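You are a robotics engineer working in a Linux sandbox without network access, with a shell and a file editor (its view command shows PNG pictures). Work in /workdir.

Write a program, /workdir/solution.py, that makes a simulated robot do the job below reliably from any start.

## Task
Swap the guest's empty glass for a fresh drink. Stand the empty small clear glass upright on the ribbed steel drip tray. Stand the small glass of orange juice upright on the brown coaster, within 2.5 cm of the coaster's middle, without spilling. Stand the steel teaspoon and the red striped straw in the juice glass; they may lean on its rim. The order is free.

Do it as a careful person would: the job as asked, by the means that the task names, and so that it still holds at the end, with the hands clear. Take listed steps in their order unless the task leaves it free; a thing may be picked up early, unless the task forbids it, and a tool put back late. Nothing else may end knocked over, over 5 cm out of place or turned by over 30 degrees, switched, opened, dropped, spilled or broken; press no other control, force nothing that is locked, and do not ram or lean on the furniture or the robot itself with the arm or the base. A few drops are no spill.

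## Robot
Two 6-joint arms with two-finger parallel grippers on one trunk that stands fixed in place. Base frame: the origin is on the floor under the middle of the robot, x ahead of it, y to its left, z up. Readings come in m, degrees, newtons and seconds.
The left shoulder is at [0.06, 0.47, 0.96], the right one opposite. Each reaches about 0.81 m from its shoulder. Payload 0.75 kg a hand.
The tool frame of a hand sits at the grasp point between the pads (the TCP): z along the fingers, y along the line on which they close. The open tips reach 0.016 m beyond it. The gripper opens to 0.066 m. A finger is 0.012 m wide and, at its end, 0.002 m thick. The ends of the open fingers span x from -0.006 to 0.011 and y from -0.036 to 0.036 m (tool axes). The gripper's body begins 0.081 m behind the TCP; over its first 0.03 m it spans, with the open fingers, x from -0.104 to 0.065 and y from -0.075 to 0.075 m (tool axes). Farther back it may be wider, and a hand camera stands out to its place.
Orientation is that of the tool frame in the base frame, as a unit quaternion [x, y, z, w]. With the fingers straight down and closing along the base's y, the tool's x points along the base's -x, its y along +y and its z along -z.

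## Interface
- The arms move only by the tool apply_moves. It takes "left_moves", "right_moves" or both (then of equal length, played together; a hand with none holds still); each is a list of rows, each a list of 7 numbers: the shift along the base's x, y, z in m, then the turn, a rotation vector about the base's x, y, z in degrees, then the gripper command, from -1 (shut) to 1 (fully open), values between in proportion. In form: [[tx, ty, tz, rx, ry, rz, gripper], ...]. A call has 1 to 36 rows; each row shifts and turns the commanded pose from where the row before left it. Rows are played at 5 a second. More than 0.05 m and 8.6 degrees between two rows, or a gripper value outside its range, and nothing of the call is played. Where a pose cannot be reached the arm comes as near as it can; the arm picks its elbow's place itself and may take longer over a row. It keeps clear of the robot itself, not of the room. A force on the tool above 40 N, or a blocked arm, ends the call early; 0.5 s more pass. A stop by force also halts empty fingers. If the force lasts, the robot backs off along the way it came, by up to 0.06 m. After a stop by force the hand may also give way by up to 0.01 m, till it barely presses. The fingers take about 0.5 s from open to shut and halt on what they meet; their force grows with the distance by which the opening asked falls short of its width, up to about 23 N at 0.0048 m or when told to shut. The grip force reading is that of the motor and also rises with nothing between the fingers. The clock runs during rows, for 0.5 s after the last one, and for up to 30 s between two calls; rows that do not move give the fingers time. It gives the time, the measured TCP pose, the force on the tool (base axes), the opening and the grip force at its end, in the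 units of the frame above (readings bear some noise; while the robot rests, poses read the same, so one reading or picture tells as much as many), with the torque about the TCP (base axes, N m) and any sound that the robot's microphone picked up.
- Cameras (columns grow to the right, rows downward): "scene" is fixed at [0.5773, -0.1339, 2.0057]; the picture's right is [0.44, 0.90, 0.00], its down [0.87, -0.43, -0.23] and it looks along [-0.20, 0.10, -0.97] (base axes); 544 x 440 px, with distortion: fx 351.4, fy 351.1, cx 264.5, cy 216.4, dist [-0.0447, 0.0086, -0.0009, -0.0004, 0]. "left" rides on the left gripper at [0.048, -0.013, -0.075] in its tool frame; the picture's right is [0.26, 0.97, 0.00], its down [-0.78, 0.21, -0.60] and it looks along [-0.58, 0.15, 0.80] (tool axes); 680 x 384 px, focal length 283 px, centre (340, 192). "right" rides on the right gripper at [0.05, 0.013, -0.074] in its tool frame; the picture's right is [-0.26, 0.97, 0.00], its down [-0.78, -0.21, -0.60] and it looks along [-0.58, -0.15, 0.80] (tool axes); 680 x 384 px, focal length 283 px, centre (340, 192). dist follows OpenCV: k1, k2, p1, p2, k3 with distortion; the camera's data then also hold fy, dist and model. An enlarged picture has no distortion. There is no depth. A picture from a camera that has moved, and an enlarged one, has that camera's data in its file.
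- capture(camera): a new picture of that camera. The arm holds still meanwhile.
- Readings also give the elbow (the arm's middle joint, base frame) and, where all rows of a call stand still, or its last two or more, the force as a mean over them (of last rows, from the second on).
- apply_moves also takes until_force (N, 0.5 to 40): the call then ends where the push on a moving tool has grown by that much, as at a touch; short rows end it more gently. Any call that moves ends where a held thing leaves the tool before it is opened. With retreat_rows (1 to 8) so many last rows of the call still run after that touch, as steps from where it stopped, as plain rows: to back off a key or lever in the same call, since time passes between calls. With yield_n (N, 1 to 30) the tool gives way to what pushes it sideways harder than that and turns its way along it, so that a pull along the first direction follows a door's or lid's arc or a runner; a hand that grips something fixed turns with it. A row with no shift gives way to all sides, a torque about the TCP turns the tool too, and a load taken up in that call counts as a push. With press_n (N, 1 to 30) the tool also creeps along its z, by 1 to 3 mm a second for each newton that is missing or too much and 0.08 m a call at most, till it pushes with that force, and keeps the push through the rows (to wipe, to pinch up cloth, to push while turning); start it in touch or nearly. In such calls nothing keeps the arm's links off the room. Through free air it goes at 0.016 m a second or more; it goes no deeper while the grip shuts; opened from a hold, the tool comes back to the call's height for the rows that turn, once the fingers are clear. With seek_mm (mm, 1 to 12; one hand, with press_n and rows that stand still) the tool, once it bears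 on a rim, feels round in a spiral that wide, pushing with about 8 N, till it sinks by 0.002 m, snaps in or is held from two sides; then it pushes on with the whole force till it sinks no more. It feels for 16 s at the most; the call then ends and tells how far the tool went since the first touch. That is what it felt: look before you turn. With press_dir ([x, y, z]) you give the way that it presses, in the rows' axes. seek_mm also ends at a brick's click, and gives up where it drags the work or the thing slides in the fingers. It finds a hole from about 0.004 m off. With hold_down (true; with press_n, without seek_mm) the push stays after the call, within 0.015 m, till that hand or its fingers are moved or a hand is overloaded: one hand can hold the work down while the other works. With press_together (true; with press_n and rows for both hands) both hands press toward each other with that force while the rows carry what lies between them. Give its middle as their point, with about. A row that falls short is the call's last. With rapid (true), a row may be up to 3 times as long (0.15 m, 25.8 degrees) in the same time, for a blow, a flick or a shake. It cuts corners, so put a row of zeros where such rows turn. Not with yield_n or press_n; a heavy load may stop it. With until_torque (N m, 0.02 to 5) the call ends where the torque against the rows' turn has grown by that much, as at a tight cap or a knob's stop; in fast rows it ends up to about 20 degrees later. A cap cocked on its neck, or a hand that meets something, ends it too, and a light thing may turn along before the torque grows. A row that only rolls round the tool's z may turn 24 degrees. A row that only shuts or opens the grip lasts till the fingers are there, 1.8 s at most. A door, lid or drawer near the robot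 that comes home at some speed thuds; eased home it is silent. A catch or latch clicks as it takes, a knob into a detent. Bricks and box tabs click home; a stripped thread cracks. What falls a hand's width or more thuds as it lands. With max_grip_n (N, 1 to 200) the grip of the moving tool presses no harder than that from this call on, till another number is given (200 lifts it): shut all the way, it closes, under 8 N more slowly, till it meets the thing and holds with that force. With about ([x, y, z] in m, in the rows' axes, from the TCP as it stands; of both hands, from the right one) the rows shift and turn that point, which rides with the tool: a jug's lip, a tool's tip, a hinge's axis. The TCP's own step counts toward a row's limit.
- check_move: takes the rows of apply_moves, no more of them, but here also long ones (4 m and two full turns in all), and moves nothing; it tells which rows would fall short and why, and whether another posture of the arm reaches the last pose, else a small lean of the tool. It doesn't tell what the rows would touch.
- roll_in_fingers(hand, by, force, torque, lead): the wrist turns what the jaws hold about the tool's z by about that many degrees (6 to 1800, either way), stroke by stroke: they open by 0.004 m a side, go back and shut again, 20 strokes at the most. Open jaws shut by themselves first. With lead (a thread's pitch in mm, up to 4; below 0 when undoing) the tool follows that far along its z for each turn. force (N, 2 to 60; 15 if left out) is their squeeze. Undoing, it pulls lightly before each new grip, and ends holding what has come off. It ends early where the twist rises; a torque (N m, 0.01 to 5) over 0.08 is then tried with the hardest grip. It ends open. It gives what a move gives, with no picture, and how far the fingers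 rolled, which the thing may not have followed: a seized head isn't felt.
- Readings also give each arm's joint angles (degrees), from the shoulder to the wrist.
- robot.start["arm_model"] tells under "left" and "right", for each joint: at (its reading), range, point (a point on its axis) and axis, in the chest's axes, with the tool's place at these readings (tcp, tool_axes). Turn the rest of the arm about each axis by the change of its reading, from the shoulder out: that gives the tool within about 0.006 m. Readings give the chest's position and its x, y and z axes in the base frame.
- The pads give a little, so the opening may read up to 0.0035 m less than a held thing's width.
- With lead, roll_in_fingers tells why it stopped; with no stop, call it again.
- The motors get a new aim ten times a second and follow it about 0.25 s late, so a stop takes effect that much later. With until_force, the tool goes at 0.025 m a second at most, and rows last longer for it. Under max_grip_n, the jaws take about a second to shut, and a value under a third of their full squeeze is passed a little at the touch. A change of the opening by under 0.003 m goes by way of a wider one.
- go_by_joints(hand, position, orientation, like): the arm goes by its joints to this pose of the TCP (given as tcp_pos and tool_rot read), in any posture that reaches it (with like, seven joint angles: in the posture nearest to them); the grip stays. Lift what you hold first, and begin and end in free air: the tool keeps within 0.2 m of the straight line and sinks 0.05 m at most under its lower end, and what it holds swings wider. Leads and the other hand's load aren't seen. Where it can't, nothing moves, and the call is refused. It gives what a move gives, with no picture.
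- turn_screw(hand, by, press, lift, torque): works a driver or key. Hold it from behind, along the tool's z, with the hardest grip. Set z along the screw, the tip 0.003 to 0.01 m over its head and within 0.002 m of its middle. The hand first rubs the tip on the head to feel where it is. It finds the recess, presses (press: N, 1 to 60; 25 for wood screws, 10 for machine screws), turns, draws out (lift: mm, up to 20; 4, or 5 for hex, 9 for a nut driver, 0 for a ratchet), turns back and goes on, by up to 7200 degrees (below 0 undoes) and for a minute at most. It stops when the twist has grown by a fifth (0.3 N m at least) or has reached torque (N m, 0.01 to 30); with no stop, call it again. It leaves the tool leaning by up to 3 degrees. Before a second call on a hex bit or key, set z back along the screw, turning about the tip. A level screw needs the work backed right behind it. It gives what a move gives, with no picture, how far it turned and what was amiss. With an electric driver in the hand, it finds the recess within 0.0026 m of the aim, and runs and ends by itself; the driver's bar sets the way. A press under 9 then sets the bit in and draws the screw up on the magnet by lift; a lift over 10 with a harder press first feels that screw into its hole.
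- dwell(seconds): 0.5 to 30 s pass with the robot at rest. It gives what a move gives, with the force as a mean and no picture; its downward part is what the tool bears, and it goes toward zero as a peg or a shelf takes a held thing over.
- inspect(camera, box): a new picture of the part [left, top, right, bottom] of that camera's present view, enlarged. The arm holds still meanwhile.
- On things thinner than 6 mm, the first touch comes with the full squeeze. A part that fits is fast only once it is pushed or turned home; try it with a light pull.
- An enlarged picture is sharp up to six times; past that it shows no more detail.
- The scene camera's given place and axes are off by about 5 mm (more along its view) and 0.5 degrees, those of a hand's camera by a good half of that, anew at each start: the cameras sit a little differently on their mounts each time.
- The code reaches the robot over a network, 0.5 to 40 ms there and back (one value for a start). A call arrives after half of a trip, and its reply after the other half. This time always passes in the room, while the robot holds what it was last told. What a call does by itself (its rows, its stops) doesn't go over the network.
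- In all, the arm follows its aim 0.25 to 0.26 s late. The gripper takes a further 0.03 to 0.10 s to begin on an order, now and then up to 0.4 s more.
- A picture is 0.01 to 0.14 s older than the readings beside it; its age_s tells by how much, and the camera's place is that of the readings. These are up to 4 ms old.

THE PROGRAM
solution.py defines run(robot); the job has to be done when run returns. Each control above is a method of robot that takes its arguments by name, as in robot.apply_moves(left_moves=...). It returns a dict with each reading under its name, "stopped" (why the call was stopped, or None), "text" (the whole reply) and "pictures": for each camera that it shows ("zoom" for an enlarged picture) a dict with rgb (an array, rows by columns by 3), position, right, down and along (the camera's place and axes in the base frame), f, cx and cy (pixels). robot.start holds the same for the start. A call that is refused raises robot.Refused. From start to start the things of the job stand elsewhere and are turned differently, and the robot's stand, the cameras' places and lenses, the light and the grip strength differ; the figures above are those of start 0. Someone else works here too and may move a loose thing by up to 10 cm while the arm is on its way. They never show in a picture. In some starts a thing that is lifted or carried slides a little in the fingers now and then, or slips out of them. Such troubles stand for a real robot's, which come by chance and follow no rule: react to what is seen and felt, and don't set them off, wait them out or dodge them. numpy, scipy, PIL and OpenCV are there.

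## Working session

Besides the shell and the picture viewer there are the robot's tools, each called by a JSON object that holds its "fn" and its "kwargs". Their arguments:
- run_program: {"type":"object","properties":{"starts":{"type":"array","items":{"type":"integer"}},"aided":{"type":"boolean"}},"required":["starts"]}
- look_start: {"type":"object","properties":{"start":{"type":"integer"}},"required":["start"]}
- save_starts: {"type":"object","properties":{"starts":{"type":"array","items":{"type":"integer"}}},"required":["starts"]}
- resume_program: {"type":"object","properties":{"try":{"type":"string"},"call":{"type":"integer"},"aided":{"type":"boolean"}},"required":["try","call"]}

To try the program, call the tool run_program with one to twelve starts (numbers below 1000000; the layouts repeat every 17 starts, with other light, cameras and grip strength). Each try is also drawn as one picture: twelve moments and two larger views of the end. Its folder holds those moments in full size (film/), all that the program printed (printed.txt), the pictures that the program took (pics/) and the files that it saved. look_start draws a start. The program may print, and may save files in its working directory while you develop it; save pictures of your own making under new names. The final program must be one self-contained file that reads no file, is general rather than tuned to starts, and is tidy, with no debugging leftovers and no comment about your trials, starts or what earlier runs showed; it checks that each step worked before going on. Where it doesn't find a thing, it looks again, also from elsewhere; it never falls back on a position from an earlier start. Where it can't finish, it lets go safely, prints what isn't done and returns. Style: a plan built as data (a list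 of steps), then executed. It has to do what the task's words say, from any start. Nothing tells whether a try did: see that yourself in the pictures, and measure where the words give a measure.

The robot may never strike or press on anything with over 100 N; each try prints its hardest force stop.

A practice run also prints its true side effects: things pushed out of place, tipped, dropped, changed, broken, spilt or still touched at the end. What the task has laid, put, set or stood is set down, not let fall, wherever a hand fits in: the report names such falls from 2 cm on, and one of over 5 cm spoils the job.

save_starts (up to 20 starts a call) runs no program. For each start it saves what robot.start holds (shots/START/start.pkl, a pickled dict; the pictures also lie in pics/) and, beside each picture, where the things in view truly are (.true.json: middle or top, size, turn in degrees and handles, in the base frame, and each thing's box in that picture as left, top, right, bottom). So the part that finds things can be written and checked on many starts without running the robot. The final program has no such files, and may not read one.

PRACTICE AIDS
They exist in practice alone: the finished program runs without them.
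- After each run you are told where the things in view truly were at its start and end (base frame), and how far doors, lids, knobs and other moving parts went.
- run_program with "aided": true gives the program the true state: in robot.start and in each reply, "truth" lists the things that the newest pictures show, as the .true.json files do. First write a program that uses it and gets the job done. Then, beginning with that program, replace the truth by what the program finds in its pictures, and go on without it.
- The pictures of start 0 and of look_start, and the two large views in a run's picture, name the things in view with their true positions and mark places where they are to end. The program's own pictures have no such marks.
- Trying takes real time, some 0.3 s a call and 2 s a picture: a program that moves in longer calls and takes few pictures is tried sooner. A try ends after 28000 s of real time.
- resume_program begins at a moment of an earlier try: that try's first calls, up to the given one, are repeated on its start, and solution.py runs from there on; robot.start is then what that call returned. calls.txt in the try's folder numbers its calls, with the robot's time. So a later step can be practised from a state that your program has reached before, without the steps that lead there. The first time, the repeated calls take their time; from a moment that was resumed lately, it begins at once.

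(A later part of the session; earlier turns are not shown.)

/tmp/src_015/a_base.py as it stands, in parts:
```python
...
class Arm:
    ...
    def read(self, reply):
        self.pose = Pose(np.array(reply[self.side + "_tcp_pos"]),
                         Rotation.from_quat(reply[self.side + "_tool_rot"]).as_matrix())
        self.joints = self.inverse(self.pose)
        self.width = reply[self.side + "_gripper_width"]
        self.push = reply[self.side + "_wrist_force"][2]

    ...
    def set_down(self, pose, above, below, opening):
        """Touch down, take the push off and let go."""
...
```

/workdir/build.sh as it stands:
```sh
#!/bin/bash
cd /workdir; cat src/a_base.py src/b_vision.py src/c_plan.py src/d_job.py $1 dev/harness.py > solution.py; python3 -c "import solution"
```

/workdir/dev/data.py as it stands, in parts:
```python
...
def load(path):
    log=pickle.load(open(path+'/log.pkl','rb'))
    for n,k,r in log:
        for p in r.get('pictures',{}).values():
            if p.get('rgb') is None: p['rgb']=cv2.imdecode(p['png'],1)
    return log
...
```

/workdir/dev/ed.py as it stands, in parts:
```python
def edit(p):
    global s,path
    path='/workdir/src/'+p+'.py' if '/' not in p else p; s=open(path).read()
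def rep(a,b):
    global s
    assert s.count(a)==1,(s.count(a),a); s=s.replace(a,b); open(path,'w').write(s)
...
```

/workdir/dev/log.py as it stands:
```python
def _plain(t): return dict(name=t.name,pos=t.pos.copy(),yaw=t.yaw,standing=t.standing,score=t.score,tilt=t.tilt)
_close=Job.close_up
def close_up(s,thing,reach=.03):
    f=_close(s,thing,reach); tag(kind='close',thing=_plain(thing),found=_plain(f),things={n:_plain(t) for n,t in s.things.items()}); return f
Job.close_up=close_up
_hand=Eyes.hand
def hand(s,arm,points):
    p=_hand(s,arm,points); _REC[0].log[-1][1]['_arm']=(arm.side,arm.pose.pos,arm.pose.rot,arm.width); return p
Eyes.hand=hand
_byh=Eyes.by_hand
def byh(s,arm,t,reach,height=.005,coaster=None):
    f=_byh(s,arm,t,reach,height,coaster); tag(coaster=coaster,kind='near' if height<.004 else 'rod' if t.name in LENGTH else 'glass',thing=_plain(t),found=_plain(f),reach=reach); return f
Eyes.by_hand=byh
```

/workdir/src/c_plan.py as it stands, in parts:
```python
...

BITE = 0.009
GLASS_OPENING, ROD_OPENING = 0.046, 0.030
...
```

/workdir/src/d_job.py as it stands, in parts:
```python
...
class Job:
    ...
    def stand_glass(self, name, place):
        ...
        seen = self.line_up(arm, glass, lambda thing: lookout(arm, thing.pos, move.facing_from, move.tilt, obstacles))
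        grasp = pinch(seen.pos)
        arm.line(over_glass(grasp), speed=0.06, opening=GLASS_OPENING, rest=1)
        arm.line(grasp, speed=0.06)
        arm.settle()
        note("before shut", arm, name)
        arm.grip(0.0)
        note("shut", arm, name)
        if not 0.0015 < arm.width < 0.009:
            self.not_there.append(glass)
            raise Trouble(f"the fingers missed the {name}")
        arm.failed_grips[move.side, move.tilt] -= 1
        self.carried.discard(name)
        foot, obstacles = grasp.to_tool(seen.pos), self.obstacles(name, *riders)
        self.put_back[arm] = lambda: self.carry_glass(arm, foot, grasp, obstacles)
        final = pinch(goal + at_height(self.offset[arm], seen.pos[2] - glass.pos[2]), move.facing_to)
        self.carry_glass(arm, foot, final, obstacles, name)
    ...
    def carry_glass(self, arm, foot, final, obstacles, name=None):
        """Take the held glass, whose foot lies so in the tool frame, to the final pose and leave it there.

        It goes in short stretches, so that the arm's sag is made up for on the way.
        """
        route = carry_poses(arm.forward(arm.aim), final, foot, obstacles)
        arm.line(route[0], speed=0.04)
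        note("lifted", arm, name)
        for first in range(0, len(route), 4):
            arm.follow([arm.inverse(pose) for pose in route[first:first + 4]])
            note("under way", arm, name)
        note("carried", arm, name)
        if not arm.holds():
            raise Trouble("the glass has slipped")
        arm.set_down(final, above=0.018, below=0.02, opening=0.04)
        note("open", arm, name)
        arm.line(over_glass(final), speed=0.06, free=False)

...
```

```bash
cd /workdir; cat runs/016_start*/drop.txt | sort -k1,1 -k3,3n -k13,13n
```

```text
empty trouble the empty has moved
empty trouble the empty has moved
empty trouble the empty is not under the hand
empty trouble the empty is not under the hand
empty trouble the empty is not under the hand
empty bite 9 dur 2 tilt 20 w 4.3 h 14 foot 7 t1 | after: w 3.0 go tilt 6 foot -2 moved 48 | end tilt 0 z 0.906
empty bite 9 dur 1 tilt 10 w 3.1 h 14 foot 15 t2 | after: w 3.4 go tilt 2 foot -1 moved 51 | end tilt 12 z 0.897
empty bite 9 dur 1 tilt 20 w 3.3 h 22 foot 20 t4 | after: w 0.2 go tilt 0 foot 0 moved 4 | end tilt 0 z 0.906
empty bite 9 dur 2 tilt 20 w 4.5 h 22 foot 21 t1 | after: w 0.0 go tilt 0 foot 0 moved 32 | end tilt 0 z 0.906
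empty bite 9 dur 2 tilt 20 w 4.3 h 32 foot 30 t1 | after: w 0.1 go tilt 0 foot 0 moved 5 | end tilt 0 z 0.906
empty bite 9 dur 1 tilt 10 w 2.8 h 32 foot 31 t2 | after: w 0.0 go tilt 0 foot 0 moved 9 | end tilt 0 z 0.906
empty bite 9 dur 2 tilt 10 w 2.4 h 32 foot 32 t1 | after: w 0.0 go tilt 84 foot -20 moved 95 | end tilt 84 z 0.886
empty bite 9 dur 2 tilt 20 w 3.4 h 32 foot 33 t3 | after: w 0.2 go tilt 0 foot 0 moved 9 | end tilt 0 z 0.906
empty bite 18 dur 2 tilt 10 w 2.5 h 14 foot 11 t3 | after: w 2.7 go tilt 5 foot -3 moved 52 | end tilt 11 z 0.895
empty bite 18 dur 2 tilt 10 w 3.1 h 14 foot 12 t3 | after: w 3.5 go tilt 1 foot -1 moved 52 | end tilt 12 z 0.894
empty bite 18 dur 2 tilt 10 w 3.5 h 22 foot 20 t1 | after: w 3.1 go tilt 1 foot -1 moved 50 | end tilt 13 z 0.895
empty bite 18 dur 2 tilt 20 w 4.5 h 22 foot 21 t1 | after: w 0.0 go tilt 0 foot 0 moved 6 | end tilt 0 z 0.906
empty bite 18 dur 1 tilt 20 w 3.5 h 22 foot 22 t2 | after: w 3.0 go tilt 4 foot -1 moved 54 | end tilt 0 z 0.900
empty bite 18 dur 1 tilt 20 w 4.6 h 32 foot 32 t3 | after: w 0.0 go tilt 0 foot 0 moved 6 | end tilt 0 z 0.906
empty bite 18 dur 2 tilt 20 w 3.1 h 32 foot 34 t6 | after: w 0.0 go tilt 84 foot -26 moved 93 | end tilt 84 z 0.880
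empty bite 18 dur 2 tilt 10 w 2.2 h 32 foot 45 t3 | after: w 0.2 go tilt 0 foot 5 moved 4 | end tilt 0 z 0.900
juice bite 9 dur 2 tilt 20 w 3.8 h 14 foot 12 t1 | after: w 4.0 go tilt 4 foot -2 moved 50 | end tilt 0 z 0.900
juice bite 9 dur 1 tilt 10 w 2.5 h 14 foot 13 t0 | after: w 0.0 go tilt 0 foot 0 moved 18 | end tilt 0 z 0.900
juice bite 9 dur 2 tilt 10 w 3.9 h 14 foot 13 t3 | after: w 3.6 go tilt 4 foot -1 moved 43 | end tilt 0 z 0.900
juice bite 9 dur 2 tilt 10 w 4.0 h 14 foot 14 t1 | after: w 0.1 go tilt 0 foot 0 moved 15 | end tilt 0 z 0.900
juice bite 9 dur 2 tilt 36 w 4.8 h 22 foot 17 t3 | after: w 0.0 go tilt 0 foot 0 moved 11 | end tilt 0 z 0.900
juice bite 9 dur 1 tilt 10 w 4.3 h 22 foot 18 t2 | after: w 0.2 go tilt 0 foot 0 moved 3 | end tilt 0 z 0.900
juice bite 9 dur 2 tilt 36 w 3.8 h 22 foot 19 t5 | after: w 0.1 go tilt 84 foot -25 moved 61 | end tilt 84 z 0.875
juice bite 9 dur 1 tilt 28 w 4.9 h 22 foot 20 t0 | after: w 2.8 go tilt 14 foot 47 moved 55 | end tilt 0 z 0.900
juice bite 9 dur 1 tilt 28 w 4.0 h 22 foot 21 t0 | after: w 0.0 go tilt 0 foot 0 moved 2 | end tilt 0 z 0.900
juice bite 9 dur 2 tilt 10 w 3.9 h 32 foot 27 t2 | after: w 0.2 go tilt 84 foot -25 moved 75 | end tilt 84 z 0.875
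juice bite 9 dur 1 tilt 44 w 5.5 h 32 foot 30 t2 | after: w 0.0 go tilt 84 foot -24 moved 82 | end tilt 84 z 0.876
juice bite 9 dur 2 tilt 10 w 2.8 h 32 foot 31 t3 | after: w 0.0 go tilt 84 foot -25 moved 61 | end tilt 84 z 0.875
juice bite 9 dur 1 tilt 10 w 2.9 h 32 foot 34 t3 | after: w 0.0 go tilt 84 foot -18 moved 67 | end tilt 84 z 0.882
juice bite 18 dur 1 tilt 10 w 3.7 h 14 foot 11 t3 | after: w 3.5 go tilt 2 foot 0 moved 55 | end tilt 0 z 0.900
juice bite 18 dur 1 tilt 10 w 4.2 h 14 foot 12 t1 | after: w 3.7 go tilt 1 foot 1 moved 53 | end tilt 0 z 0.900
juice bite 18 dur 2 tilt 10 w 3.6 h 14 foot 12 t1 | after: w 2.7 go tilt 7 foot -3 moved 49 | end tilt 0 z 0.900
juice bite 18 dur 1 tilt 10 w 3.0 h 14 foot 14 t0 | after: w 2.9 go tilt 2 foot 10 moved 50 | end tilt 0 z 0.900
juice bite 18 dur 1 tilt 28 w 4.1 h 22 foot 15 t5 | after: w 3.3 go tilt 2 foot -1 moved 47 | end tilt 0 z 0.900
juice bite 18 dur 2 tilt 10 w 4.0 h 22 foot 19 t2 | after: w 3.9 go tilt 7 foot -4 moved 50 | end tilt 0 z 0.900
juice bite 18 dur 1 tilt 10 w 3.2 h 22 foot 21 t2 | after: w 2.9 go tilt 2 foot -1 moved 50 | end tilt 0 z 0.900
juice bite 18 dur 2 tilt 10 w 3.2 h 22 foot 21 t4 | after: w 0.1 go tilt 0 foot 0 moved 6 | end tilt 0 z 0.900
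juice bite 18 dur 2 tilt 20 w 4.6 h 22 foot 21 t0 | after: w 0.0 go tilt 0 foot 0 moved 13 | end tilt 0 z 0.900
juice bite 18 dur 2 tilt 28 w 4.6 h 32 foot 28 t3 | after: w 0.0 go tilt 71 foot -25 moved 55 | end tilt 71 z 0.875
juice bite 18 dur 1 tilt 10 w 2.7 h 32 foot 31 t1 | after: w 2.6 go tilt 1 foot 38 moved 51 | end tilt 0 z 0.900
juice bite 18 dur 1 tilt 10 w 3.7 h 32 foot 31 t1 | after: w 0.0 go tilt 0 foot 0 moved 6 | end tilt 0 z 0.900
juice bite 18 dur 1 tilt 20 w 3.8 h 32 foot 31 t1 | after: w 3.9 go tilt 9 foot -4 moved 44 | end tilt 0 z 0.900
juice bite 18 dur 2 tilt 10 w 3.2 h 32 foot 31 t1 | after: w 0.5 go tilt 0 foot 0 moved 13 | end tilt 0 z 0.900
juice bite 18 dur 2 tilt 20 w 4.9 h 32 foot 31 t0 | after: w 0.2 go tilt 0 foot 0 moved 6 | end tilt 0 z 0.900
juice bite 18 dur 2 tilt 28 w 5.2 h 32 foot 31 t3 | after: w 0.0 go tilt 0 foot 0 moved 19 | end tilt 0 z 0.900
juice bite 18 dur 2 tilt 10 w 4.0 h 32 foot 32 t2 | after: w 0.0 go tilt 0 foot 0 moved 4 | end tilt 0 z 0.900
juice bite 18 dur 2 tilt 28 w 5.2 h 32 foot 32 t2 | after: w 2.8 go tilt 0 foot 1 moved 51 | end tilt 0 z 0.900
juice bite 18 dur 2 tilt 28 w 5.7 h 32 foot 32 t2 | after: w 0.0 go tilt 0 foot 0 moved 27 | end tilt 0 z 0.900
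juice bite 18 dur 1 tilt 10 w 3.6 h 32 foot 33 t1 | after: w 0.0 go tilt 0 foot 0 moved 20 | end tilt 0 z 0.900
```

```bash
cd /workdir; cat > dev/slide.py <<'E'
import pickle,sys,glob,numpy as np
from scipy.spatial.transform import Rotation as R
n=0;tot=0
for run in sys.argv[1:]:
  for d in sorted(glob.glob(f'runs/{run}_start*')):
    try: L=pickle.load(open(d+'/log.pkl','rb'))
    except: continue
    prev={}
    for i,(nm,k,r) in enumerate(L):
        if nm!='apply_moves': continue
        side='left' if 'left_moves' in k else 'right'
        rows=k[side+'_moves']
        if rows[-1][6]>-0.99: prev.pop(side,None); continue
        p=np.array(r[side+'_tcp_pos']); rot=R.from_quat(r[side+'_tool_rot']).as_matrix(); w=r[side+'_gripper_width']
        ts=[t for t in r.get('truth',[]) if t['name']=='small glass' and 'centre' in t]
        ts=[t for t in ts if np.linalg.norm(np.array(t['centre'])-p)<.075 and p[2]<1.04 and p[2]>.96]
        if not ts or w<.001: prev.pop(side,None); continue
        t=ts[0]; loc=(np.array(t['centre'])-p)@rot
        if side in prev:
            q,w0,t0,tm=prev[side]; dz=(rot@(loc-q))[2]
            if t['foot_top_z'][0]>.913: tot+=r['time']-tm
            if (dz<-.0025 or abs(w-w0)>.00025) and t['foot_top_z'][0]>.912: print(d[5:],i,f'dz {dz*1e3:.0f} shift {np.linalg.norm(loc-q)*1e3:.0f} w {w0*1e3:.1f}->{w*1e3:.1f} tilt {t0}->{t["tilt"]} foot {t["foot_top_z"][0]:.3f} grip {r[side+"_grip_force"]}')
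        else: n+=1
        prev[side]=(loc,w,t['tilt'],r['time'])
print(n,'holds',tot,'s aloft')
E
python3 dev/slide.py 009 010 011 012 013 014 015
```

```text
009_start32 52 dz -15 shift 16 w 3.8->4.4 tilt 5->1 foot 0.914 grip 23.4
009_start33 54 dz -11 shift 11 w 2.7->2.4 tilt 3->3 foot 0.916 grip 19.7
009_start35 59 dz 0 shift 2 w 5.2->4.5 tilt 2->5 foot 0.927 grip 33.2
009_start36 31 dz -0 shift 3 w 3.2->2.6 tilt 2->3 foot 0.920 grip 31.7
009_start36 55 dz 0 shift 1 w 4.0->3.7 tilt 4->4 foot 0.916 grip 32.3
009_start38 30 dz -3 shift 6 w 5.6->4.6 tilt 2->5 foot 0.917 grip 32.6
009_start39 31 dz -0 shift 5 w 4.3->3.4 tilt 8->10 foot 0.935 grip 29.1
009_start41 65 dz -0 shift 0 w 8.9->8.6 tilt 4->3 foot 0.916 grip 33.0
009_start41 66 dz -4 shift 6 w 8.6->7.7 tilt 3->7 foot 0.944 grip 33.1
009_start42 31 dz -2 shift 5 w 3.1->2.8 tilt 4->6 foot 0.920 grip 27.9
009_start42 73 dz -1 shift 2 w 3.8->3.5 tilt 1->4 foot 0.915 grip 28.3
009_start45 60 dz -1 shift 2 w 3.2->2.6 tilt 0->3 foot 0.913 grip 32.3
010_start46 30 dz -1 shift 1 w 3.8->3.5 tilt 1->3 foot 0.923 grip 23.1
010_start47 33 dz -2 shift 3 w 6.1->5.8 tilt 1->2 foot 0.928 grip 33.1
010_start51 34 dz -24 shift 24 w 3.8->2.2 tilt 1->5 foot 0.914 grip 33.1
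010_start52 58 dz -7 shift 10 w 6.5->6.5 tilt 4->3 foot 0.926 grip 22.6
010_start53 54 dz -1 shift 2 w 4.0->3.6 tilt 7->5 foot 0.931 grip 24.7
010_start56 60 dz -13 shift 15 w 5.0->3.7 tilt 3->11 foot 0.915 grip 33.2
010_start56 85 dz -4 shift 5 w 4.6->4.6 tilt 3->2 foot 0.917 grip 32.8
010_start61 164 dz -4 shift 5 w 4.9->4.9 tilt 6->5 foot 0.919 grip 32.9
011_start50 32 dz 0 shift 1 w 3.2->2.8 tilt 2->2 foot 0.926 grip 33.0
011_start56 37 dz 0 shift 1 w 3.7->3.3 tilt 10->9 foot 0.919 grip 33.1
011_start56 59 dz -2 shift 4 w 5.0->4.7 tilt 0->4 foot 0.913 grip 32.7
011_start61 55 dz -1 shift 1 w 5.0->4.7 tilt 3->2 foot 0.914 grip 33.1
012_start62 37 dz -15 shift 15 w 2.4->2.2 tilt 6->4 foot 0.916 grip 29.0
012_start62 57 dz -3 shift 4 w 6.1->5.5 tilt 9->4 foot 0.915 grip 29.3
012_start63 60 dz 0 shift 1 w 4.7->4.4 tilt 4->4 foot 0.913 grip 33.0
012_start66 30 dz -10 shift 13 w 4.7->3.2 tilt 11->9 foot 0.927 grip 33.2
012_start66 55 dz -4 shift 5 w 3.6->3.2 tilt 8->8 foot 0.927 grip 32.6
012_start66 78 dz -2 shift 3 w 5.7->5.2 tilt 2->2 foot 0.920 grip 33.2
012_start68 32 dz -6 shift 6 w 2.2->2.1 tilt 1->1 foot 0.927 grip 32.8
012_start69 32 dz -0 shift 1 w 3.8->3.5 tilt 1->0 foot 0.924 grip 20.9
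012_start69 61 dz -2 shift 4 w 6.0->5.1 tilt 4->6 foot 0.922 grip 20.9
012_start70 31 dz 0 shift 4 w 3.8->3.3 tilt 2->2 foot 0.922 grip 33.2
012_start78 88 dz -3 shift 3 w 6.4->6.3 tilt 1->3 foot 0.921 grip 28.0
012_start78 89 dz -3 shift 3 w 6.3->6.3 tilt 3->3 foot 0.923 grip 27.8
013_start75 59 dz -0 shift 1 w 4.4->4.1 tilt 0->1 foot 0.917 grip 33.0
013_start76 34 dz -8 shift 11 w 3.5->3.0 tilt 6->7 foot 0.927 grip 33.1
013_start79 30 dz -20 shift 20 w 3.1->3.4 tilt 6->3 foot 0.913 grip 33.3
013_start79 82 dz 2 shift 4 w 6.6->6.1 tilt 6->7 foot 0.943 grip 33.5
013_start79 106 dz -1 shift 1 w 3.5->3.2 tilt 1->3 foot 0.925 grip 33.1
013_start80 32 dz -1 shift 2 w 2.4->2.1 tilt 0->2 foot 0.922 grip 33.1
013_start81 32 dz -13 shift 16 w 5.6->3.8 tilt 1->5 foot 0.914 grip 32.9
013_start83 61 dz 0 shift 1 w 5.3->5.0 tilt 10->9 foot 0.922 grip 33.3
013_start95 57 dz -0 shift 0 w 5.2->4.9 tilt 1->2 foot 0.920 grip 33.7
014_start100 39 dz -1 shift 2 w 4.2->3.6 tilt 3->4 foot 0.940 grip 32.5
014_start101 66 dz -2 shift 3 w 4.3->3.9 tilt 4->4 foot 0.925 grip 33.1
014_start103 59 dz -2 shift 4 w 6.1->5.7 tilt 4->6 foot 0.914 grip 33.4
014_start106 36 dz -1 shift 2 w 3.4->2.6 tilt 1->2 foot 0.936 grip 32.7
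014_start106 37 dz -3 shift 3 w 2.6->2.1 tilt 2->2 foot 0.932 grip 32.7
014_start96 34 dz -10 shift 10 w 3.7->3.2 tilt 6->5 foot 0.923 grip 31.7
014_start96 59 dz -2 shift 2 w 5.1->4.5 tilt 9->6 foot 0.918 grip 32.1
015_start107 65 dz -3 shift 5 w 5.1->4.6 tilt 2->5 foot 0.917 grip 32.9
015_start113 63 dz -1 shift 2 w 5.9->5.0 tilt 7->4 foot 0.918 grip 32.9
015_start114 34 dz -1 shift 2 w 4.1->3.4 tilt 1->3 foot 0.929 grip 33.4
015_start115 34 dz -2 shift 3 w 4.8->4.2 tilt 4->4 foot 0.938 grip 22.8
015_start115 59 dz -10 shift 10 w 4.1->3.3 tilt 4->3 foot 0.918 grip 23.0
015_start118 31 dz 1 shift 1 w 3.1->3.4 tilt 3->3 foot 0.933 grip 33.1
223 holds 1308.5000000000011 s aloft
```

```bash
cd /workdir; cat dev/chain.py | head -60; cat dev/ed.py
```

```text
import pickle,json,time,sys
for f in ('a_base','b_vision','c_plan','d_job'): exec(open(f'/workdir/src/{f}.py').read())
exec(open('/workdir/dev/plantest.py').read().split('\n',2)[2].split("if __name__")[0])
OUT=[]
def note(t,*a):
    if t.startswith(('glass','rod','direct','ins')): OUT.append(t[:60].split(' Thing')[0].replace('flip False ','').replace(' from 0.096','').replace(' from 0.160','').replace('roll 0','').replace('pitch ','p').replace('rod ','').replace('glass ',''))
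def rehearse(*a): pass
class Mock(Job):
    def line_up(s,arm,thing,hover,coaster=None):
        if not np.isfinite(arm.strain(hover(thing))): OUT.append('HOVER?')
        return thing
    def travel(s,*a,**k): pass
    def park(s,arm): pass
    def carry_glass(s,*a): pass
    def take_rod(s,g,rod):
        note(f"rod {g.name} {g.arm.side[0]} flip {g.flip} pitch {np.degrees(g.pitch):.0f} roll {np.degrees(g.roll):.0f} from {g.from_foot:.3f}")
        return g.pose(rod).to_tool(g.ends(rod))
    def lay_rod(s,g,held,spot): s.things[spot.name]=spot; OUT.append(f'laid {spot.pos[:2].round(2)} {np.degrees(spot.yaw):.0f}')
    def insert(s,arm,name,held,glass,entry,final):
        del s.things[name]; f,t=final.to_base(held); note(f'ins {arm.strain(entry,final):.1f}')
        s.things[name]=Thing(name,glass.pos,angle_of(t-f),True)
Eyes.glass_from_above=lambda *a:None
Arm.follow=lambda *a,**k:None; Arm.line=Arm.settle=Arm.grip=Arm.follow
def chain(i,seed):
    class Rb: start=pickle.load(open(f'/workdir/shots/{i}/start.pkl','rb'))
    W=truth_things(json.load(open(f'/workdir/shots/{i}/pics/000_scene.true.json'))['things'])
    j=Mock(Rb); j.lost=set(); j.things=W; rng=np.random.default_rng(seed*100+i); OUT.clear()
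    for a in j.arms: a.width=.004
    j.near_edge=min(W[n].pos[0] for n in ('coaster','juice',*LENGTH))-FOOT_RADIUS
    if seed:
        e=rng.normal(0,.009,3)*[1,1,0]
        for t in W.values(): t.pos=t.pos+e
        j.near_edge+=e[0]
    if seed>=MOVED:
        n=rng.choice(['spoon','spoon','straw','straw','juice','empty'])
        while True:
            t=replace(W[n],pos=W[n].pos+rng.uniform(.04,.1)*heading(rng.uniform(0,7)),yaw=W[n].yaw+rng.uniform(-.5,.5))
            if gap(t.points(),j.obstacles(n))>.01 and t.points()[:,0].min()>j.near_edge-.02: break
        W[n]=j.grounded(t); OUT.append(f'moved {n} {t.pos[:2].round(2)} {np.degrees(t.yaw):.0f}')
    ok=True; t0=time.time()
    for st in PLAN:
        for k in range(5):
            if st.holds(j,st.thing,st.place): break
            try: st.do(j,st.thing,st.place)
            except Trouble as e: OUT.append('FAIL '+str(e)); ok=False; break
    print(i,seed,' | '.join(OUT),f'{time.time()-t0:.0f}s',flush=True); return j
MOVED=10
if __name__=='__main__':
  for seed in map(int,sys.argv[1].split(',')):
    for i in (map(int,sys.argv[2].split(',')) if len(sys.argv)>2 else range(17)): chain(i,seed)
def edit(p):
    global s,path
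    path='/workdir/src/'+p+'.py' if '/' not in p else p; s=open(path).read()
def rep(a,b):
    global s
    assert s.count(a)==1,(s.count(a),a); s=s.replace(a,b); open(path,'w').write(s)
def between(a,b,new):
    global s
    i=s.index(a); j=s.index(b,i); s=s[:i]+new+s[j:]; open(path,'w').write(s)
```

```bash
cd /workdir; (python3 dev/chain.py 0 > /tmp/ch_old.txt 2>&1 &) ; sleep 3; python3 - <<'E'
exec(open('/workdir/dev/ed.py').read())
edit('c_plan'); rep("BITE = 0.009","BITE = 0.018")
edit('d_job'); rep("0.0015 < arm.width < 0.009","0.0015 < arm.width < 0.014"); rep("arm.set_down(final, above=0.018,","arm.set_down(final, above=0.022,")
E
python3 dev/chain.py 0 > /tmp/ch_new.txt 2>&1; sleep 5; paste -d'\n' <(sed 's/| spoon.*//; s/| direct.*//' /tmp/ch_old.txt) <(sed 's/| spoon.*//; s/| direct.*//' /tmp/ch_new.txt); grep -c FAIL /tmp/ch_new.txt
```

```text
0 0 empty left side 1 tilt 20 cost 0.4 | juice left side 1 tilt 28 cost 0.9 
0 0 empty left side 1 tilt 20 cost 0.4 | juice left side 1 tilt 28 cost 0.9 
1 0 empty left side 1 tilt 28 cost 0.7 | juice left side 1 tilt 44 cost 2.3 
1 0 empty left side 1 tilt 28 cost 0.7 | juice left side 1 tilt 44 cost 2.3 
2 0 empty left side 1 tilt 10 cost 0.1 | juice left side 1 tilt 28 cost 0.9 
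2 0 empty left side 1 tilt 10 cost 0.1 | juice left side 1 tilt 28 cost 0.9 
3 0 empty left side 1 tilt 10 cost 0.1 | juice left side 1 tilt 10 cost 0.1 
3 0 empty left side 1 tilt 10 cost 0.1 | juice left side 1 tilt 10 cost 0.1 
4 0 empty left side 1 tilt 10 cost 0.1 | juice left side 1 tilt 28 cost 0.9 
4 0 empty left side -1 tilt 10 cost 0.1 | juice left side 1 tilt 28 cost 0.9 
5 0 empty left side 1 tilt 36 cost 1.4 | juice right side 1 tilt 28 cost 1.1 
5 0 empty left side 1 tilt 36 cost 1.4 | juice right side 1 tilt 28 cost 1.1 
6 0 empty left side 1 tilt 20 cost 0.4 | juice left side 1 tilt 36 cost 1.5 
6 0 empty left side 1 tilt 20 cost 0.4 | juice left side -1 tilt 36 cost 1.6 
7 0 empty left side 1 tilt 20 cost 0.6 | juice right side 1 tilt 28 cost 0.9 
7 0 empty left side 1 tilt 20 cost 0.6 | juice right side 1 tilt 28 cost 0.9 
8 0 empty left side 1 tilt 28 cost 0.7 | juice right side 1 tilt 20 cost 0.7 
8 0 empty left side 1 tilt 28 cost 0.8 | juice right side 1 tilt 20 cost 0.6 
9 0 empty left side 1 tilt 10 cost 0.1 | juice left side 1 tilt 28 cost 0.9 
9 0 empty left side 1 tilt 10 cost 0.1 | juice left side 1 tilt 28 cost 0.9 
10 0 empty left side 1 tilt 36 cost 1.2 | juice right side 1 tilt 36 cost 3.8 | juice left side 1 tilt 36 cost 1.4 
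10 0 empty left side -1 tilt 36 cost 1.3 | juice right side 1 tilt 36 cost 3.8 | juice left side -1 tilt 36 cost 1.4 
11 0 empty left side -1 tilt 20 cost 0.4 | juice left side 1 tilt 36 cost 2.1 
11 0 empty left side 1 tilt 20 cost 0.4 | juice left side 1 tilt 36 cost 2.3 
12 0 empty left side 1 tilt 10 cost 0.1 | juice left side 1 tilt 44 cost 2.4 
12 0 empty left side 1 tilt 10 cost 0.1 | juice left side 1 tilt 44 cost 2.5 
13 0 empty left side -1 tilt 44 cost 2.3 | juice right side 1 tilt 28 cost 0.9 
13 0 empty left side 1 tilt 44 cost 2.3 | juice right side 1 tilt 28 cost 0.9 
14 0 empty left side 1 tilt 28 cost 1.0 | juice right side 1 tilt 20 cost 0.5 
14 0 empty left side 1 tilt 28 cost 1.0 | juice right side -1 tilt 20 cost 0.5 
15 0 empty left side 1 tilt 36 cost 1.3 | juice right side 1 tilt 28 cost 1.0 
15 0 empty left side 1 tilt 36 cost 1.4 | juice right side 1 tilt 28 cost 1.1 
16 0 empty left side 1 tilt 10 cost 0.1 | juice left side 1 tilt 20 cost 0.6 
16 0 empty left side 1 tilt 10 cost 0.1 | juice left side 1 tilt 20 cost 0.6 
0
```

```bash
cd /workdir; ./build.sh dev/log.py
```

```text
(no output)
```

{"fn": "run_program", "kwargs": {"starts": [120,121,123,124,125,127,129,130,131,132,133,134], "aided": true}}

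```text
start 120: the program ran to its end; ended at 354 s after 268 calls; force stops 0; side effects: none; picture: runs/017_start120/film.png
truly, at the start (base frame, m): small glass middle [0.46, 0.144, 0.949], turned -90.0 degrees; steel drip tray middle [0.614, 0.279, 0.905], turned -174.0 degrees; small glass middle [0.435, -0.067, 0.943], turned -152.0 degrees; coaster middle [0.46, 0.144, 0.903], turned -90.0 degrees; teaspoon middle [0.596, -0.103, 0.907], turned -151.0 degrees; small glass top [0.435, -0.067, 0.908], turned -152.0 degrees; paper straw middle [0.529, -0.282, 0.903], turned -118.0 degrees
truly, at the end (base frame, m): small glass middle [0.612, 0.274, 0.954], turned -38.0 degrees; steel drip tray middle [0.614, 0.279, 0.905], turned -174.0 degrees; small glass middle [0.467, 0.147, 0.949], turned -135.0 degrees; coaster middle [0.461, 0.143, 0.903], turned -90.0 degrees; teaspoon middle [0.46, 0.13, 0.971], turned 93.0 degrees; small glass top [0.467, 0.147, 0.914], turned -135.0 degrees; paper straw middle [0.445, 0.133, 1.0], turned -151.0 degrees
all done

start 121: the program ran to its end; ended at 271 s after 187 calls; force stops 0; side effects: none; picture: runs/017_start121/film.png
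truly, at the start (base frame, m): small glass middle [0.46, 0.256, 0.949], turned -90.0 degrees; steel drip tray middle [0.552, 0.464, 0.905], turned 44.0 degrees; small glass middle [0.516, 0.079, 0.943], turned -48.0 degrees; coaster middle [0.46, 0.256, 0.903], turned -90.0 degrees; teaspoon middle [0.5, -0.014, 0.907], turned 0.0 degrees; small glass top [0.516, 0.079, 0.908], turned -48.0 degrees; paper straw middle [0.552, -0.2, 0.903], turned 51.0 degrees
truly, at the end (base frame, m): small glass middle [0.553, 0.447, 0.954], turned -54.0 degrees; steel drip tray middle [0.552, 0.464, 0.905], turned 44.0 degrees; small glass middle [0.467, 0.239, 0.949], turned -37.0 degrees; coaster middle [0.461, 0.256, 0.903], turned -90.0 degrees; teaspoon middle [0.488, 0.229, 0.973], turned 121.0 degrees; small glass top [0.467, 0.239, 0.914], turned -37.0 degrees; paper straw middle [0.5, 0.25, 0.994], turned 18.0 degrees
all done

start 123: the program ran to its end; ended at 269 s after 189 calls; force stops 0; side effects: none; picture: runs/017_start123/film.png
truly, at the start (base frame, m): small glass middle [0.46, 0.156, 0.949], turned -90.0 degrees; steel drip tray middle [0.525, 0.368, 0.905], turned 152.0 degrees; small glass middle [0.418, -0.017, 0.943], turned -60.0 degrees; coaster middle [0.46, 0.156, 0.903], turned -90.0 degrees; teaspoon middle [0.544, -0.14, 0.907], turned 137.0 degrees; small glass top [0.418, -0.017, 0.908], turned -60.0 degrees; paper straw middle [0.557, -0.302, 0.903], turned -44.0 degrees
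truly, at the end (base frame, m): small glass middle [0.534, 0.362, 0.954], turned -63.0 degrees; steel drip tray middle [0.525, 0.368, 0.905], turned 152.0 degrees; small glass middle [0.463, 0.149, 0.949], turned -57.0 degrees; coaster middle [0.461, 0.155, 0.903], turned -90.0 degrees; teaspoon middle [0.455, 0.132, 0.971], turned 89.0 degrees; small glass top [0.463, 0.149, 0.914], turned -57.0 degrees; paper straw middle [0.441, 0.134, 0.999], turned 30.0 degrees
all done

start 124: the program ran to its end; ended at 275 s after 192 calls; force stops 0; side effects: none; picture: runs/017_start124/film.png
truly, at the start (base frame, m): small glass middle [0.46, -0.014, 0.949], turned -90.0 degrees; steel drip tray middle [0.612, 0.231, 0.905], turned 88.0 degrees; small glass middle [0.577, -0.159, 0.943], turned 12.0 degrees; coaster middle [0.46, -0.014, 0.903], turned -90.0 degrees; teaspoon middle [0.541, -0.301, 0.907], turned 173.0 degrees; small glass top [0.577, -0.159, 0.908], turned 12.0 degrees; paper straw middle [0.594, -0.365, 0.903], turned -2.0 degrees
truly, at the end (base frame, m): small glass middle [0.621, 0.216, 0.954], turned -70.0 degrees; steel drip tray middle [0.612, 0.231, 0.905], turned 88.0 degrees; small glass middle [0.454, -0.011, 0.949], turned 23.0 degrees; coaster middle [0.461, -0.014, 0.903], turned -90.0 degrees; teaspoon middle [0.46, 0.005, 0.97], turned -116.0 degrees; small glass top [0.454, -0.011, 0.914], turned 23.0 degrees; paper straw middle [0.442, 0.006, 1.007], turned -46.0 degrees
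all done

start 125: the program ran to its end; ended at 233 s after 156 calls; force stops 0; side effects: none; picture: runs/017_start125/film.png
truly, at the start (base frame, m): small glass middle [0.46, 0.093, 0.949], turned -90.0 degrees; steel drip tray middle [0.487, 0.337, 0.905], turned -114.0 degrees; small glass middle [0.416, -0.064, 0.943], turned -106.0 degrees; coaster middle [0.46, 0.093, 0.903], turned -90.0 degrees; teaspoon middle [0.517, -0.194, 0.907], turned 34.0 degrees; small glass top [0.416, -0.064, 0.908], turned -106.0 degrees; paper straw middle [0.511, -0.33, 0.903], turned 24.0 degrees
truly, at the end (base frame, m): small glass middle [0.494, 0.347, 0.954], turned -85.0 degrees; steel drip tray middle [0.487, 0.337, 0.905], turned -114.0 degrees; small glass middle [0.474, 0.088, 0.949], turned -92.0 degrees; coaster middle [0.461, 0.092, 0.903], turned -90.0 degrees; teaspoon middle [0.457, 0.083, 0.971], turned -5.0 degrees; small glass top [0.474, 0.088, 0.914], turned -92.0 degrees; paper straw middle [0.467, 0.061, 0.999], turned 75.0 degrees
all done

start 127: the program ran to its end; ended at 292 s after 193 calls; force stops 0; side effects: none; picture: runs/017_start127/film.png
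truly, at the start (base frame, m): small glass middle [0.41, -0.003, 0.949], turned -90.0 degrees; steel drip tray middle [0.464, 0.318, 0.905], turned 148.0 degrees; small glass middle [0.387, -0.23, 0.943], turned 147.0 degrees; coaster middle [0.41, -0.003, 0.903], turned -90.0 degrees; teaspoon middle [0.573, -0.197, 0.907], turned 140.0 degrees; small glass top [0.387, -0.23, 0.908], turned 147.0 degrees; paper straw middle [0.569, -0.413, 0.903], turned -14.0 degrees
truly, at the end (base frame, m): small glass middle [0.47, 0.306, 0.954], turned -41.0 degrees; steel drip tray middle [0.464, 0.318, 0.905], turned 148.0 degrees; small glass middle [0.411, -0.003, 0.949], turned -175.0 degrees; coaster middle [0.411, -0.003, 0.903], turned -90.0 degrees; teaspoon middle [0.431, -0.005, 0.972], turned -157.0 degrees; small glass top [0.411, -0.003, 0.914], turned -175.0 degrees; paper straw middle [0.435, -0.03, 0.999], turned 136.0 degrees
all done

start 129: the program ran to its end; ended at 375 s after 282 calls; force stops 0; side effects: none; picture: runs/017_start129/film.png
truly, at the start (base frame, m): small glass middle [0.585, 0.14, 0.949], turned -90.0 degrees; steel drip tray middle [0.603, 0.42, 0.905], turned 153.0 degrees; small glass middle [0.469, -0.084, 0.943], turned 70.0 degrees; coaster middle [0.585, 0.14, 0.903], turned -90.0 degrees; teaspoon middle [0.64, -0.144, 0.907], turned -157.0 degrees; small glass top [0.469, -0.084, 0.908], turned 70.0 degrees; paper straw middle [0.592, -0.286, 0.903], turned -128.0 degrees
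truly, at the end (base frame, m): small glass middle [0.61, 0.406, 0.954], turned -73.0 degrees; steel drip tray middle [0.603, 0.42, 0.905], turned 153.0 degrees; small glass middle [0.594, 0.128, 0.949], turned 161.0 degrees; coaster middle [0.587, 0.139, 0.903], turned -91.0 degrees; teaspoon middle [0.585, 0.114, 0.971], turned 44.0 degrees; small glass top [0.594, 0.128, 0.914], turned 161.0 degrees; paper straw middle [0.562, 0.147, 1.0], turned -10.0 degrees
all done

start 130: the program ran to its end; ended at 336 s after 248 calls; force stops 0; side effects: none; picture: runs/017_start130/film.png
truly, at the start (base frame, m): small glass middle [0.46, 0.249, 0.949], turned -90.0 degrees; steel drip tray middle [0.607, 0.442, 0.905], turned -154.0 degrees; small glass middle [0.588, 0.089, 0.943], turned -5.0 degrees; coaster middle [0.46, 0.249, 0.903], turned -90.0 degrees; teaspoon middle [0.539, -0.075, 0.907], turned -105.0 degrees; small glass top [0.588, 0.089, 0.908], turned -5.0 degrees; paper straw middle [0.534, -0.227, 0.903], turned 5.0 degrees
truly, at the end (base frame, m): small glass middle [0.606, 0.441, 0.954], turned -39.0 degrees; steel drip tray middle [0.607, 0.442, 0.905], turned -154.0 degrees; small glass middle [0.465, 0.246, 0.949], turned 35.0 degrees; coaster middle [0.462, 0.247, 0.903], turned -91.0 degrees; teaspoon middle [0.479, 0.258, 0.971], turned -159.0 degrees; small glass top [0.465, 0.246, 0.914], turned 35.0 degrees; paper straw middle [0.467, 0.272, 1.0], turned 86.0 degrees
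all done

start 131: the program ran to its end; ended at 325 s after 218 calls; force stops 0; side effects: something was spilt; picture: runs/017_start131/film.png
truly, at the start (base frame, m): small glass middle [0.375, 0.14, 0.949], turned -90.0 degrees; steel drip tray middle [0.519, 0.295, 0.905], turned 84.0 degrees; small glass middle [0.498, -0.028, 0.943], turned -159.0 degrees; coaster middle [0.375, 0.14, 0.903], turned -90.0 degrees; teaspoon middle [0.528, -0.139, 0.907], turned 163.0 degrees; small glass top [0.498, -0.028, 0.908], turned -159.0 degrees; paper straw middle [0.53, -0.272, 0.903], turned -144.0 degrees
truly, at the end (base frame, m): small glass middle [0.517, 0.285, 0.954], turned -55.0 degrees; steel drip tray middle [0.519, 0.295, 0.905], turned 84.0 degrees; small glass middle [0.379, 0.138, 0.949], turned -149.0 degrees; coaster middle [0.376, 0.139, 0.903], turned -90.0 degrees; teaspoon middle [0.395, 0.132, 0.97], turned 154.0 degrees; paper straw middle [0.377, 0.101, 0.999], turned -72.0 degrees
all done

start 132: the program ran to its end; ended at 222 s after 153 calls; force stops 0; side effects: none; picture: runs/017_start132/film.png
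truly, at the start (base frame, m): small glass middle [0.46, -0.045, 0.949], turned -90.0 degrees; steel drip tray middle [0.459, 0.134, 0.905], turned -174.0 degrees; small glass middle [0.558, -0.133, 0.943], turned -99.0 degrees; coaster middle [0.46, -0.045, 0.903], turned -90.0 degrees; teaspoon middle [0.487, -0.323, 0.907], turned 10.0 degrees; small glass top [0.558, -0.133, 0.908], turned -99.0 degrees; paper straw middle [0.588, -0.468, 0.903], turned 17.0 degrees
truly, at the end (base frame, m): small glass middle [0.474, 0.124, 0.954], turned -64.0 degrees; steel drip tray middle [0.459, 0.134, 0.905], turned -174.0 degrees; small glass middle [0.476, -0.036, 0.949], turned -80.0 degrees; coaster middle [0.462, -0.045, 0.903], turned -90.0 degrees; teaspoon middle [0.479, -0.02, 0.97], turned -102.0 degrees; small glass top [0.476, -0.036, 0.914], turned -80.0 degrees; paper straw middle [0.442, -0.016, 1.0], turned -41.0 degrees
all done

start 133: the program ran to its end; ended at 240 s after 155 calls; force stops 0; side effects: none; picture: runs/017_start133/film.png
truly, at the start (base frame, m): small glass middle [0.41, -0.03, 0.949], turned -90.0 degrees; steel drip tray middle [0.519, 0.247, 0.905], turned -135.0 degrees; small glass middle [0.515, -0.129, 0.943], turned -145.0 degrees; coaster middle [0.41, -0.03, 0.903], turned -90.0 degrees; teaspoon middle [0.472, -0.323, 0.907], turned 7.0 degrees; small glass top [0.515, -0.129, 0.908], turned -145.0 degrees; paper straw middle [0.585, -0.411, 0.903], turned 6.0 degrees
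truly, at the end (base frame, m): small glass middle [0.519, 0.232, 0.954], turned -76.0 degrees; steel drip tray middle [0.519, 0.247, 0.905], turned -135.0 degrees; small glass middle [0.417, -0.025, 0.949], turned -124.0 degrees; coaster middle [0.411, -0.029, 0.903], turned -90.0 degrees; teaspoon middle [0.436, -0.025, 0.971], turned -157.0 degrees; small glass top [0.416, -0.025, 0.914], turned -124.0 degrees; paper straw middle [0.427, -0.05, 0.999], turned 111.0 degrees
all done

start 134: the program ran to its end; ended at 252 s after 166 calls; force stops 0; side effects: none; picture: runs/017_start134/film.png
truly, at the start (base frame, m): small glass middle [0.46, -0.006, 0.949], turned -90.0 degrees; steel drip tray middle [0.473, 0.198, 0.905], turned -171.0 degrees; small glass middle [0.501, -0.133, 0.943], turned 121.0 degrees; coaster middle [0.46, -0.006, 0.903], turned -90.0 degrees; teaspoon middle [0.569, -0.286, 0.907], turned -13.0 degrees; small glass top [0.501, -0.133, 0.908], turned 121.0 degrees; paper straw middle [0.551, -0.407, 0.903], turned -48.0 degrees
truly, at the end (base frame, m): small glass middle [0.491, 0.191, 0.954], turned -61.0 degrees; steel drip tray middle [0.473, 0.198, 0.905], turned -171.0 degrees; small glass middle [0.474, 0.001, 0.949], turned 164.0 degrees; coaster middle [0.461, -0.005, 0.903], turned -90.0 degrees; teaspoon middle [0.492, 0.008, 0.972], turned -136.0 degrees; small glass top [0.474, 0.001, 0.914], turned 164.0 degrees; paper straw middle [0.494, -0.027, 0.995], turned 133.0 degrees
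all done
```

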